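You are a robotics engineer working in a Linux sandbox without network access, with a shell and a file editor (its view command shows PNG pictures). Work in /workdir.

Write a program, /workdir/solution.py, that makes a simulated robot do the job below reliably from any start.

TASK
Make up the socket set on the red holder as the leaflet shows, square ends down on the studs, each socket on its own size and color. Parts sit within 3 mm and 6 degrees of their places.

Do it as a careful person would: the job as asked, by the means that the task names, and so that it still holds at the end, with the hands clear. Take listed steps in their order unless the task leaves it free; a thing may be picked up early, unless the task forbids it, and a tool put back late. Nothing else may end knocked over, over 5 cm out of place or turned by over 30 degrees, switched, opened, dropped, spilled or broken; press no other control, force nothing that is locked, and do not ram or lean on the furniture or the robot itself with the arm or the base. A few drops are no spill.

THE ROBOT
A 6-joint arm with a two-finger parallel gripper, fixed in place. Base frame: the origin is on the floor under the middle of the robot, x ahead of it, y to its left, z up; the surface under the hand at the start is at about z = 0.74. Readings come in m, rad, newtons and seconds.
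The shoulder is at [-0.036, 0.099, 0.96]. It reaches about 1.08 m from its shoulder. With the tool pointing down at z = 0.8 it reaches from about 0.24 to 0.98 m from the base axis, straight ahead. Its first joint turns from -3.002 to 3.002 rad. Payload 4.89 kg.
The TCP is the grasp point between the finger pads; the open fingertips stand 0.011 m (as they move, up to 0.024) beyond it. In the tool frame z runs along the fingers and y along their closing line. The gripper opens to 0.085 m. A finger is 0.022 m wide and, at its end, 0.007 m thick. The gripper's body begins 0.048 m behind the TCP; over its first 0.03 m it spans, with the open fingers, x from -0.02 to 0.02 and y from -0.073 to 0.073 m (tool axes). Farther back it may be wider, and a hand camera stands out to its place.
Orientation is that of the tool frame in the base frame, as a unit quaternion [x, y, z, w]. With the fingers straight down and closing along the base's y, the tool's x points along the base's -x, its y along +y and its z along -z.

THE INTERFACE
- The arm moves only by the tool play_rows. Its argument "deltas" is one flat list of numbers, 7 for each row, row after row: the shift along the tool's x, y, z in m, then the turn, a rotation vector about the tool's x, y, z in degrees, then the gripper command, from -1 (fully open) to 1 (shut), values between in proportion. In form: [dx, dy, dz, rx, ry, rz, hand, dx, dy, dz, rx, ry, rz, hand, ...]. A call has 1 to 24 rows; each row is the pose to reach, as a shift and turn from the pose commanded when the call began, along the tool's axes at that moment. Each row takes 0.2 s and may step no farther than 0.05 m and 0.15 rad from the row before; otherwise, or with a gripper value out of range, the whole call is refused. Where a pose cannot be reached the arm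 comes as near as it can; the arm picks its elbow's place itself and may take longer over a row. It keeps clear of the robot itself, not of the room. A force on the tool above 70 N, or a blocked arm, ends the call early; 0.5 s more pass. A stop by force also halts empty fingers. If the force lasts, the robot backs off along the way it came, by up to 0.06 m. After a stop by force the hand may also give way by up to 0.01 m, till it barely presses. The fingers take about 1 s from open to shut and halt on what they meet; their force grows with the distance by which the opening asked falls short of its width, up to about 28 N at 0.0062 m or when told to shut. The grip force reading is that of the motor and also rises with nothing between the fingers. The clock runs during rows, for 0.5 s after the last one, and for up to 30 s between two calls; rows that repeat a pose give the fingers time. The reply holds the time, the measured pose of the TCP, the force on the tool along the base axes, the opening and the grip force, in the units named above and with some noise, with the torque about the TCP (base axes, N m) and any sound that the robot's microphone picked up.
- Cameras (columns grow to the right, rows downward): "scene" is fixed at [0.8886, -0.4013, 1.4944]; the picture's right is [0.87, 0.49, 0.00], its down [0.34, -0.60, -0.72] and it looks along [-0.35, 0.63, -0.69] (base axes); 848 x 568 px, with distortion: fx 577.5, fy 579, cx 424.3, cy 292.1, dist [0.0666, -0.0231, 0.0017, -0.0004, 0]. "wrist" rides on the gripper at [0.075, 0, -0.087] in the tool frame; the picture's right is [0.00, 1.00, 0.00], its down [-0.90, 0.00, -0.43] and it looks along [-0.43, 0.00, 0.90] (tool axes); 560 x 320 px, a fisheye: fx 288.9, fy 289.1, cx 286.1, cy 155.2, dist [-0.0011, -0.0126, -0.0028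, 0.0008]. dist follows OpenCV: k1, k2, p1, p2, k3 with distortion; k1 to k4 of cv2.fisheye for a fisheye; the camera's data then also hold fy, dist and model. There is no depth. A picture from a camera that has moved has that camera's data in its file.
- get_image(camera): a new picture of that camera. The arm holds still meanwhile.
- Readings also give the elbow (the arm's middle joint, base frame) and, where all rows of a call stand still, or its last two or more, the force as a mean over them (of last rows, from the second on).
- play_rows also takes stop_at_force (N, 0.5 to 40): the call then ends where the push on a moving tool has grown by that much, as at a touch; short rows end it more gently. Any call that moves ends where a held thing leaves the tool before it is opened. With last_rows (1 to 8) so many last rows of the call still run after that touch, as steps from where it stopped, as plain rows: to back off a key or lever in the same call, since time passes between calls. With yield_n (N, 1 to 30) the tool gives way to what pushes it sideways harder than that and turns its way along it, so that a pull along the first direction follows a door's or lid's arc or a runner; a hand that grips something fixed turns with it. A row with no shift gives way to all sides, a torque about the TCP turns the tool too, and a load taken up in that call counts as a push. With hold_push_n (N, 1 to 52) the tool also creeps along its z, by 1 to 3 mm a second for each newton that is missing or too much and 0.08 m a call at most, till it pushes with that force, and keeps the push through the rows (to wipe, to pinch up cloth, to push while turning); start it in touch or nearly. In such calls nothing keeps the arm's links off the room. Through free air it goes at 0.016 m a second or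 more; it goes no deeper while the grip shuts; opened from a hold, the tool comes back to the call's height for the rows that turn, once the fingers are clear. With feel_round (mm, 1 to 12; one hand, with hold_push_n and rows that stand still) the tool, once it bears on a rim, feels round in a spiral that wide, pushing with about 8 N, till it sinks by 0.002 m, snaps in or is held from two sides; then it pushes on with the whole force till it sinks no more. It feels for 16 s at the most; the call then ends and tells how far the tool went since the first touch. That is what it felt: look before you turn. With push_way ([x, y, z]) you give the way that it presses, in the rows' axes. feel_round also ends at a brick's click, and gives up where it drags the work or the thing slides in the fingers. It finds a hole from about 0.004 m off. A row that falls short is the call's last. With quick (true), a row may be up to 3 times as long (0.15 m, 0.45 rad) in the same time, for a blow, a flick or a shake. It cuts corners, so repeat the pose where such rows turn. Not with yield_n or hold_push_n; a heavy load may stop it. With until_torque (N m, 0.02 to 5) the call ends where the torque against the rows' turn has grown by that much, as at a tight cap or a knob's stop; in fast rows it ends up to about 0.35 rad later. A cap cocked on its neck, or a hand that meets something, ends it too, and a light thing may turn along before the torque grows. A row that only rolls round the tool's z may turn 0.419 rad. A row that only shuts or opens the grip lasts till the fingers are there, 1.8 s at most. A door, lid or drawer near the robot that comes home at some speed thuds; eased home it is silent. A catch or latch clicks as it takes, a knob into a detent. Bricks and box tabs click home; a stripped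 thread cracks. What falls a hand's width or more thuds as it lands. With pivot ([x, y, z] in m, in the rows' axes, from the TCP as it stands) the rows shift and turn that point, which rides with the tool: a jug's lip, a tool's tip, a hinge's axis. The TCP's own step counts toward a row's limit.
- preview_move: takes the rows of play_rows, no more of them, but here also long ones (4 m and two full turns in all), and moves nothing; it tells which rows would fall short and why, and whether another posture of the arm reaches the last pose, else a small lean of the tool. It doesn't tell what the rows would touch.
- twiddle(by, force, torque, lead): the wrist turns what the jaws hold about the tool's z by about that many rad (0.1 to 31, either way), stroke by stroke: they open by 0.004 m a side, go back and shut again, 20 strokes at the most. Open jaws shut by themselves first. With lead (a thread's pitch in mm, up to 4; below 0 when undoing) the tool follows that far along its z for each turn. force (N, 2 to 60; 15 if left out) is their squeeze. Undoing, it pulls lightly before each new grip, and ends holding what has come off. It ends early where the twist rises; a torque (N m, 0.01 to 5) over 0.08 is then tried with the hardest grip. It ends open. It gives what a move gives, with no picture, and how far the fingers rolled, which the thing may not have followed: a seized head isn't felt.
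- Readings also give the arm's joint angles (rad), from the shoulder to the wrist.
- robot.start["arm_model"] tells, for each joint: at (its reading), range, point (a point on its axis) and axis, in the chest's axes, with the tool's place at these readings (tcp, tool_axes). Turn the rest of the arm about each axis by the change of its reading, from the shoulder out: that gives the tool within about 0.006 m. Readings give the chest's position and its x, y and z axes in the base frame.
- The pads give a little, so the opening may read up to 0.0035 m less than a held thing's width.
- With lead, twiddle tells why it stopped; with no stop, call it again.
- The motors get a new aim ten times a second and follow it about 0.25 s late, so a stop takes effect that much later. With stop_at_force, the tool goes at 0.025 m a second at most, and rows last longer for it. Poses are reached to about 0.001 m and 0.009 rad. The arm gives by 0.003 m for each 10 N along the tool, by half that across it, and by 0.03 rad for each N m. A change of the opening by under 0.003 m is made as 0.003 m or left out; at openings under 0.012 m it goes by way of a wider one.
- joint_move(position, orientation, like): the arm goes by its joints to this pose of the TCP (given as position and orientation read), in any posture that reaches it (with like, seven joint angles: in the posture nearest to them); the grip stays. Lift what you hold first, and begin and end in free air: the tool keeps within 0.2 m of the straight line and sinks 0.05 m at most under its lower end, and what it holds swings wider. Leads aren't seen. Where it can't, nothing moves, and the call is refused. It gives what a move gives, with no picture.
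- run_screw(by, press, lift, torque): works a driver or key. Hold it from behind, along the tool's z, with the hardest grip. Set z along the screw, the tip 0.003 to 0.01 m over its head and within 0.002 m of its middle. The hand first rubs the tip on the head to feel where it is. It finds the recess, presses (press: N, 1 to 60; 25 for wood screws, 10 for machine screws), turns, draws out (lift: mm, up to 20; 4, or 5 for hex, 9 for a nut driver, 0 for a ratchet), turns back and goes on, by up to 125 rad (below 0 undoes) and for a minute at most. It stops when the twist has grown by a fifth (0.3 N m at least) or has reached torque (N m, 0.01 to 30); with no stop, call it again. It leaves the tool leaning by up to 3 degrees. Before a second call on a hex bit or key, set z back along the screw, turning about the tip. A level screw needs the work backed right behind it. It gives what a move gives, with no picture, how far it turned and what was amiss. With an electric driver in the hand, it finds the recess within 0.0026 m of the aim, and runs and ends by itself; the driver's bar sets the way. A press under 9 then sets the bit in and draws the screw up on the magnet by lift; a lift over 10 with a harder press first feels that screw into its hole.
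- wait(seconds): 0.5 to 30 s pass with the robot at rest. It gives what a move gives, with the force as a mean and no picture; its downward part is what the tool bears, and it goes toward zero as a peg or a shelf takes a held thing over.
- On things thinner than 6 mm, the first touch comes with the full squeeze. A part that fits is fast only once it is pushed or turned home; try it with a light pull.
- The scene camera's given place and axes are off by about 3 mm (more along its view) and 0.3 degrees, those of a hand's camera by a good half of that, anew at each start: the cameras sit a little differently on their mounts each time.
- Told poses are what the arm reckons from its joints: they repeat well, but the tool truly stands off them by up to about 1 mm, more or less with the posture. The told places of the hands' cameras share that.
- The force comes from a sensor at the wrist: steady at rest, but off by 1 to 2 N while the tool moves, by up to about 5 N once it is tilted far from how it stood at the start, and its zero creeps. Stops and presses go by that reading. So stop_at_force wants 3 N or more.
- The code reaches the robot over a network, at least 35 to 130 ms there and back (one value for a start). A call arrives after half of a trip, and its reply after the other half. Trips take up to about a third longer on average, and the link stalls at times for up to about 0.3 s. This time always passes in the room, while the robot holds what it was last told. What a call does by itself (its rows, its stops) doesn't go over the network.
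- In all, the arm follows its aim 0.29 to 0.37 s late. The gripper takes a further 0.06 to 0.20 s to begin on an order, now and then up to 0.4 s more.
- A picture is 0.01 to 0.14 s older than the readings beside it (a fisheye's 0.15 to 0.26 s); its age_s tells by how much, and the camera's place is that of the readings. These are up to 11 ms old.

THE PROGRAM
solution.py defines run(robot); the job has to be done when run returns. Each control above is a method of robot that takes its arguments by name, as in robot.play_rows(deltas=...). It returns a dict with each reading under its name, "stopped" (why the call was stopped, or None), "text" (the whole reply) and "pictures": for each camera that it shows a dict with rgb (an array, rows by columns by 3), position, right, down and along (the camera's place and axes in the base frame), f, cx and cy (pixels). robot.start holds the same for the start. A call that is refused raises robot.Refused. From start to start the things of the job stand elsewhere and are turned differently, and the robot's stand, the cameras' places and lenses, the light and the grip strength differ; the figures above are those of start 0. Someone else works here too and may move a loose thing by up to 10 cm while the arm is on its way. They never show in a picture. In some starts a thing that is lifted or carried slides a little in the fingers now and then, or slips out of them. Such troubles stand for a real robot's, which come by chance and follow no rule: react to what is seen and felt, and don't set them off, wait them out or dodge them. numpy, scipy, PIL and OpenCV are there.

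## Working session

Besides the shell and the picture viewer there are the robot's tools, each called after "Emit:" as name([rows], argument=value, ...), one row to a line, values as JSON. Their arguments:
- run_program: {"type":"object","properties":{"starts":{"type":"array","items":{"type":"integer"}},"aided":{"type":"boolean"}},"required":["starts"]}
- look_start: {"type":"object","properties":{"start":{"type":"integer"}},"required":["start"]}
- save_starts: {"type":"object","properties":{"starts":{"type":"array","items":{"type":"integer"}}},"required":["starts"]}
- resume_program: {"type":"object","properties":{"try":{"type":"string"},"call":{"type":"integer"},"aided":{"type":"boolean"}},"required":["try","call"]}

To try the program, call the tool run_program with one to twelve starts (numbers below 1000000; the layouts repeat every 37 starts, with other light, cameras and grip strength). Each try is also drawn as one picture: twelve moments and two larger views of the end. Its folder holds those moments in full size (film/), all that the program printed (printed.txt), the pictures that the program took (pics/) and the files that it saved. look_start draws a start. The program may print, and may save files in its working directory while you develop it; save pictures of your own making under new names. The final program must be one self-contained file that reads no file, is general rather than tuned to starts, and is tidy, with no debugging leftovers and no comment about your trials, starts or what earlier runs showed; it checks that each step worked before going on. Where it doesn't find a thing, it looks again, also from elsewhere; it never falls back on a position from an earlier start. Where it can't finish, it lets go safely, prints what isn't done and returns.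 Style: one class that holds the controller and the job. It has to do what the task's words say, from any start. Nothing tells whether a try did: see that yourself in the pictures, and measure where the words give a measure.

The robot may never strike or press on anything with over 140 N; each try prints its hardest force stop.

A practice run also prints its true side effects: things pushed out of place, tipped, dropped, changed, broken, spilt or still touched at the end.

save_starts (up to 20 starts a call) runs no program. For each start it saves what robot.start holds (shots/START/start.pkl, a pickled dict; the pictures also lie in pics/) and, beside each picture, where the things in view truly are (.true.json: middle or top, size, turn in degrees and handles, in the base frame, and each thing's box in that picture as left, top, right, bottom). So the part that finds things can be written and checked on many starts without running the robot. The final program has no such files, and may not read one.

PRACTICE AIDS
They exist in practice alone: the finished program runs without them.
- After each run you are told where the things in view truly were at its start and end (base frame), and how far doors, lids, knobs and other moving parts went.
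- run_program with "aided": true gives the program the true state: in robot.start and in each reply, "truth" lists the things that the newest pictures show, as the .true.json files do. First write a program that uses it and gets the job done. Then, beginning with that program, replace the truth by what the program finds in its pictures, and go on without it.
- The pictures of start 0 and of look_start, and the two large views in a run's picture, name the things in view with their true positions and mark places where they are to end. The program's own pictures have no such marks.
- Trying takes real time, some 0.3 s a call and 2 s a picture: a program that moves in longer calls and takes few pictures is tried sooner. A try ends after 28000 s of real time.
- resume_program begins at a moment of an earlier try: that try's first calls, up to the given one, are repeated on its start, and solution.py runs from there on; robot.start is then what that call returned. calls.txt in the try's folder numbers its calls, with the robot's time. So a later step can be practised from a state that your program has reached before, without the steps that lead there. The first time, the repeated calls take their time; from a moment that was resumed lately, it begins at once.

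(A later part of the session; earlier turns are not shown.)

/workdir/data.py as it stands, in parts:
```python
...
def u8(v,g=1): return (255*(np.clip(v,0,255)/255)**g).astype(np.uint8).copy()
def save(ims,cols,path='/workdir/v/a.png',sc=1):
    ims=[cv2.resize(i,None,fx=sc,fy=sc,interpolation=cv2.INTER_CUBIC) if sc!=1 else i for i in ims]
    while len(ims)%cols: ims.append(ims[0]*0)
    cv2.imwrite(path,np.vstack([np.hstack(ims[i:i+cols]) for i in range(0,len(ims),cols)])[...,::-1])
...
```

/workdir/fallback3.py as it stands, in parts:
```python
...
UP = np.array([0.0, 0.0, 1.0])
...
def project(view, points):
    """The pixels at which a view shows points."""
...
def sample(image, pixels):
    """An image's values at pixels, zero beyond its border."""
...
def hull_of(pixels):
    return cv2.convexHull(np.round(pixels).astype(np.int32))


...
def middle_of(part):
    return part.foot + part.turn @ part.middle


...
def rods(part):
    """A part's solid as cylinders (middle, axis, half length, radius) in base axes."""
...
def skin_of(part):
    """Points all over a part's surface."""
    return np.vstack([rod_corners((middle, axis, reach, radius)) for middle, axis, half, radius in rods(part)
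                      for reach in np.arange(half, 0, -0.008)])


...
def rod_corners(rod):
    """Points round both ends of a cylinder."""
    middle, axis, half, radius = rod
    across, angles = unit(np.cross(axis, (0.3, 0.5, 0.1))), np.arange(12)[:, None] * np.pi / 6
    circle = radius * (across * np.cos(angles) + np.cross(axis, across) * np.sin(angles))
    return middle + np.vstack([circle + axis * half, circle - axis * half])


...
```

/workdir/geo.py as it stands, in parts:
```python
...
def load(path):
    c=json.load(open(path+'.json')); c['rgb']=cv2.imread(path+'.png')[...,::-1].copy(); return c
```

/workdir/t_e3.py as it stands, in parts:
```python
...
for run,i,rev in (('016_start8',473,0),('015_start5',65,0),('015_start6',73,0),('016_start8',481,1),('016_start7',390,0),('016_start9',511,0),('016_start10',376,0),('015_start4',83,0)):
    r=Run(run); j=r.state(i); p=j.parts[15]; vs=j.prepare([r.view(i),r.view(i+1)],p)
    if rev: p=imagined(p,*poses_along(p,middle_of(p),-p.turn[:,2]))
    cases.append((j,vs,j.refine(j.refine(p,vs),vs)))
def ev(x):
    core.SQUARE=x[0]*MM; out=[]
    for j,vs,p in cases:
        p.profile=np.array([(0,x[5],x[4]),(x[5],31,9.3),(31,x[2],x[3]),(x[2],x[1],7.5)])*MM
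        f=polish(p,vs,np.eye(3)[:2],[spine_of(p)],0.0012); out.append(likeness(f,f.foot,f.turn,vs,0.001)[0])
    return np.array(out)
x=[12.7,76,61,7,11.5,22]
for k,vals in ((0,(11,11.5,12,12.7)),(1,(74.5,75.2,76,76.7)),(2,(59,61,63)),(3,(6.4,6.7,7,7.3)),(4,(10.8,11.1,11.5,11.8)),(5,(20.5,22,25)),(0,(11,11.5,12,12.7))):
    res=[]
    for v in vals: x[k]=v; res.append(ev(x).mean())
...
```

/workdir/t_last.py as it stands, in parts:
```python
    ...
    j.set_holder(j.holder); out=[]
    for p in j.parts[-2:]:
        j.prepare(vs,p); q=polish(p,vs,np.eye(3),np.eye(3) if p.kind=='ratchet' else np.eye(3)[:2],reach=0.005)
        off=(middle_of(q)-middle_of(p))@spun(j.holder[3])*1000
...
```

View /workdir/v/a.png

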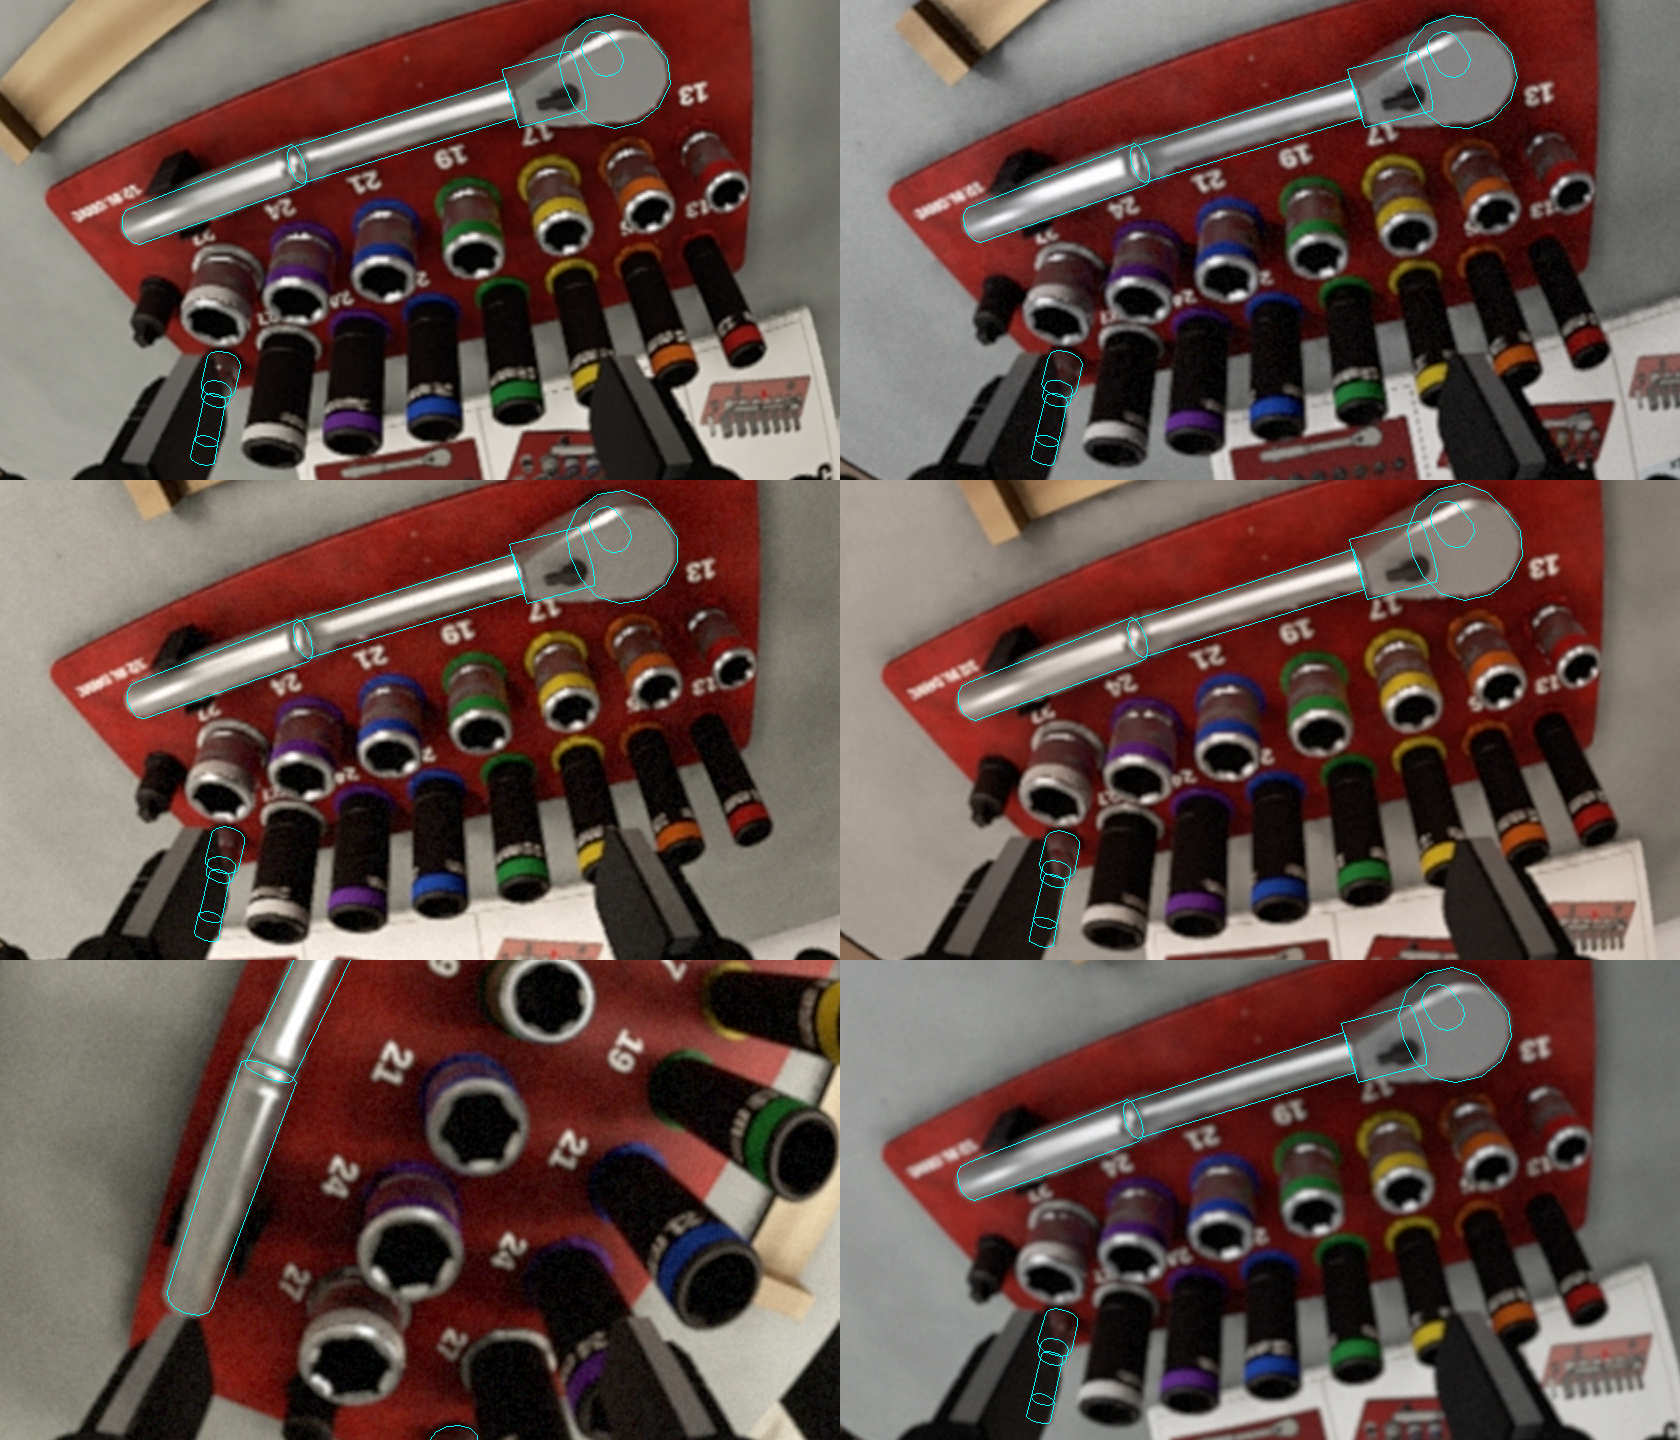

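```bash
cd /workdir && cat > t_ext.py <<'EOF'
from data import *
for d in sorted(glob.glob('/workdir/runs/03[6-9]_*')):
    if not os.path.exists(d+'/meta.pkl'): continue
    meta=pickle.load(open(d+'/meta.pkl','rb'))['meta']; H=None; last={}
    for m in meta:
        for t in m['truth'] or []:
            if 'holder' in t['name']: H=t
            if 'extension' in t['name'] and m['parts'][15][2]: last['e']=(t,H)
            if t['name'].startswith('ratchet') and 'rest' not in t['name'] and m['parts'][16][2]: last['r']=(t,H)
    print(d[-11:],{k:(v[0],) for k,v in last.items()} if last else None)
EOF
python t_ext.py | cut -c1-420 | tail -24
```

```text
036_start28 None
037_start28 None
038_start28 None
039_start63 None
039_start64 None
039_start65 None
039_start66 None
039_start67 None
039_start68 None
039_start69 None
039_start70 None
039_start71 None
039_start72 None
```

```bash
cd /workdir && python - <<'EOF'
import re
s=open('t_last.py').read()
head=s[:s.index("    for p in j.parts[-2:]:\n        j.prepare")]
tail='''    p=j.parts[15]
    v=max(vs,key=lambda v:sample(v.free,project(v,skin_of(p))).mean()*10-np.linalg.norm(v.position-p.foot)+0.2*(v is vs[-1]))
    c=project(v,middle_of(p)).astype(int); K=5; x0,y0=c[0]-26,c[1]-45
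    im=cv2.copyMakeBorder(u8(v.rgb,0.8),60,60,60,60,cv2.BORDER_CONSTANT)[y0+60:y0+150,x0+60:x0+112]
    im=cv2.resize(im,None,fx=K,fy=K,interpolation=cv2.INTER_CUBIC); raw=im.copy()
    P=lambda pts:(project(v,pts)-(x0,y0))*K+(K-1)/2
    for rod in rods(p): cv2.polylines(im,[hull_of(P(rod_corners(rod)))],True,(0,255,255),1)
    a=P(p.foot+UP*(p.height+0.003)); cv2.circle(im,tuple(int(t) for t in a),2,(255,255,0),-1)
    a=P(p.foot+UP*(p.height)); cv2.circle(im,tuple(int(t) for t in a),2,(0,255,255),-1)
    cv2.putText(raw,str(s),(4,16),0,0.6,(255,255,0),1); ims+=[raw,im]
save(ims,8,sc=0.9)
'''
open('t_last2.py','w').write(head+tail)
EOF
python t_last2.py; python - <<'EOF'
import pickle,glob,os,collections
n=collections.Counter()
for d in sorted(glob.glob('/workdir/runs/03[0-9]_*')):
    if not os.path.exists(d+'/meta.pkl'): continue
    meta=pickle.load(open(d+'/meta.pkl','rb'))['meta']
    for m in meta:
        for t in m['truth'] or []: n[t['name'],m['parts'][15][2]]+=1
print({k:v for k,v in n.items() if 'socket' not in k[0]})
EOF
```

```text
{('square drive adapter', False): 1306, ('square drive adapter', True): 126}
```

View /workdir/v/a.png

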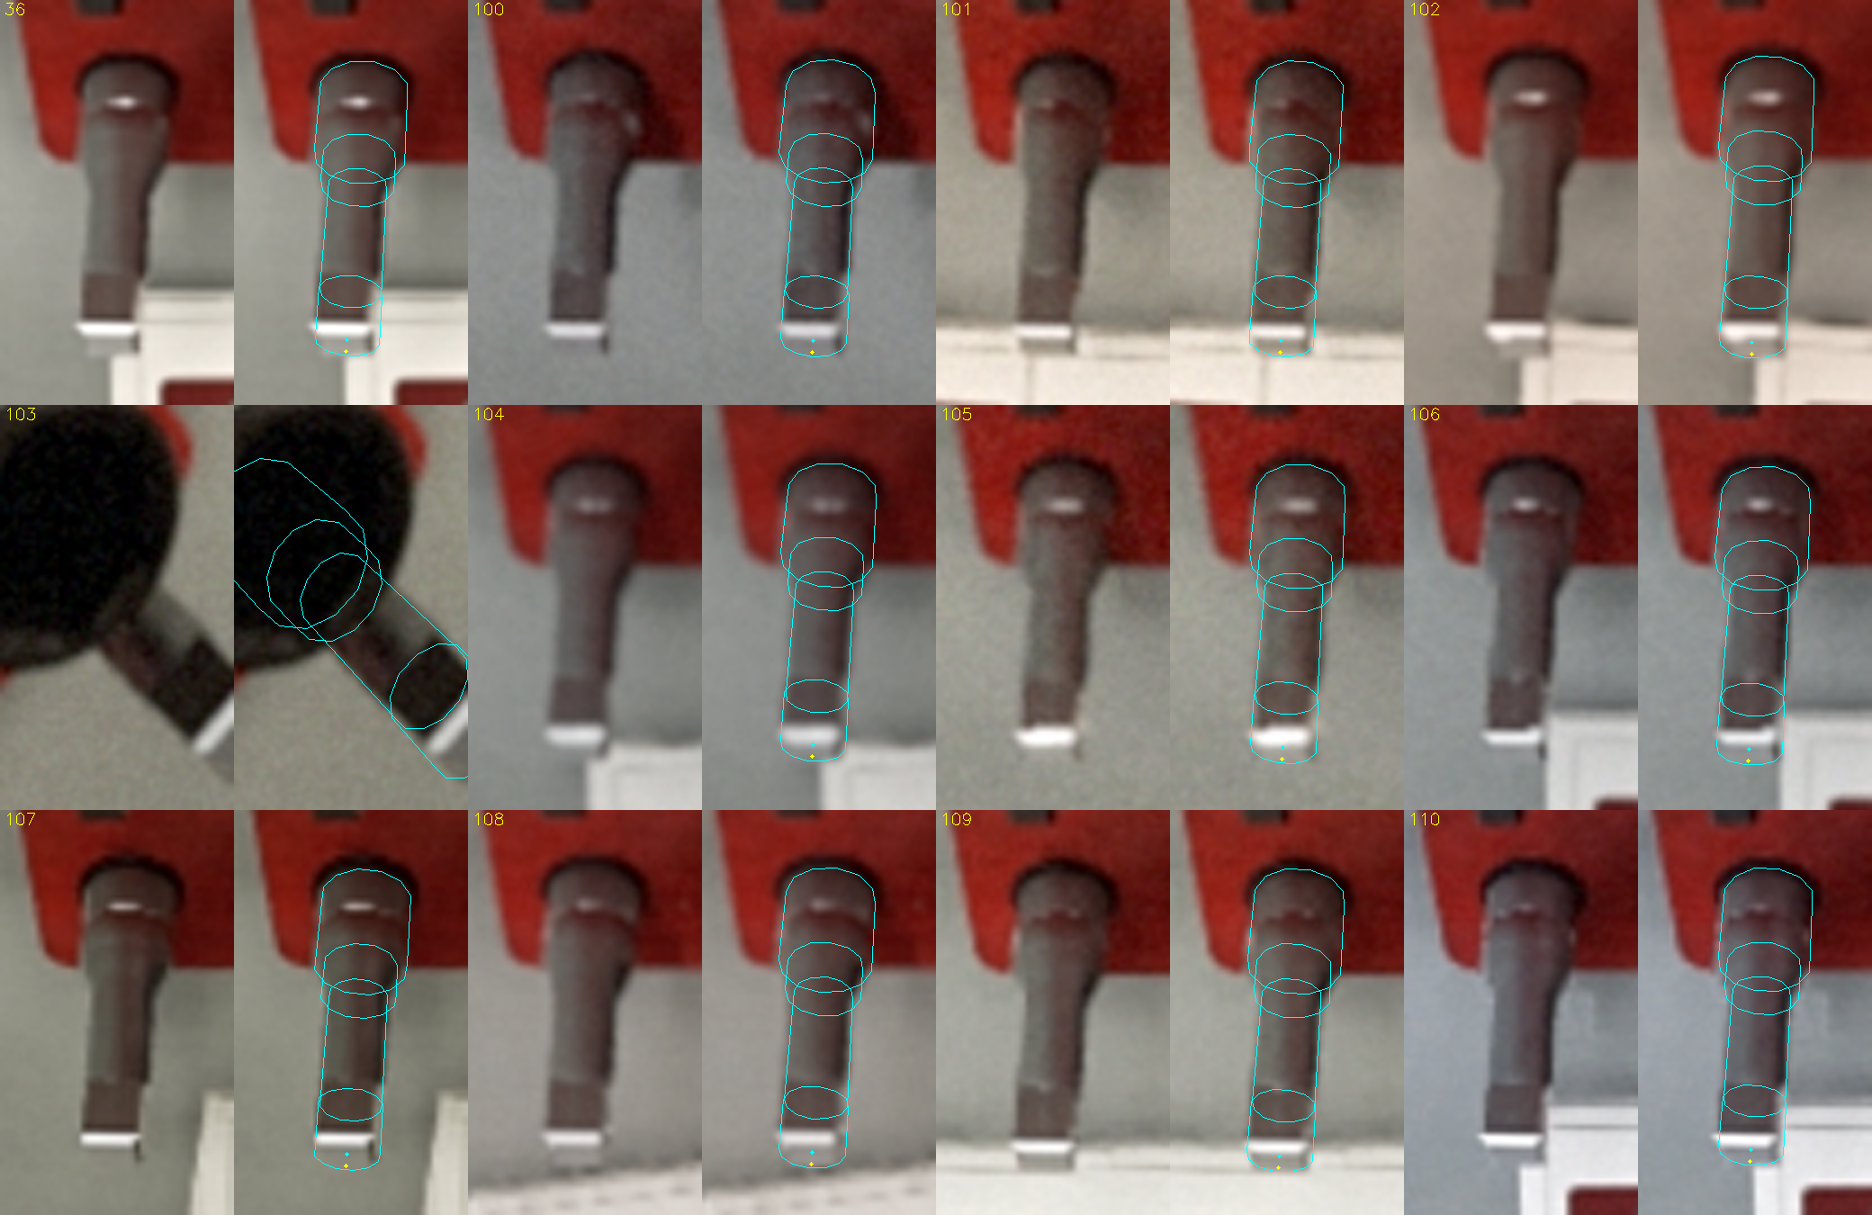

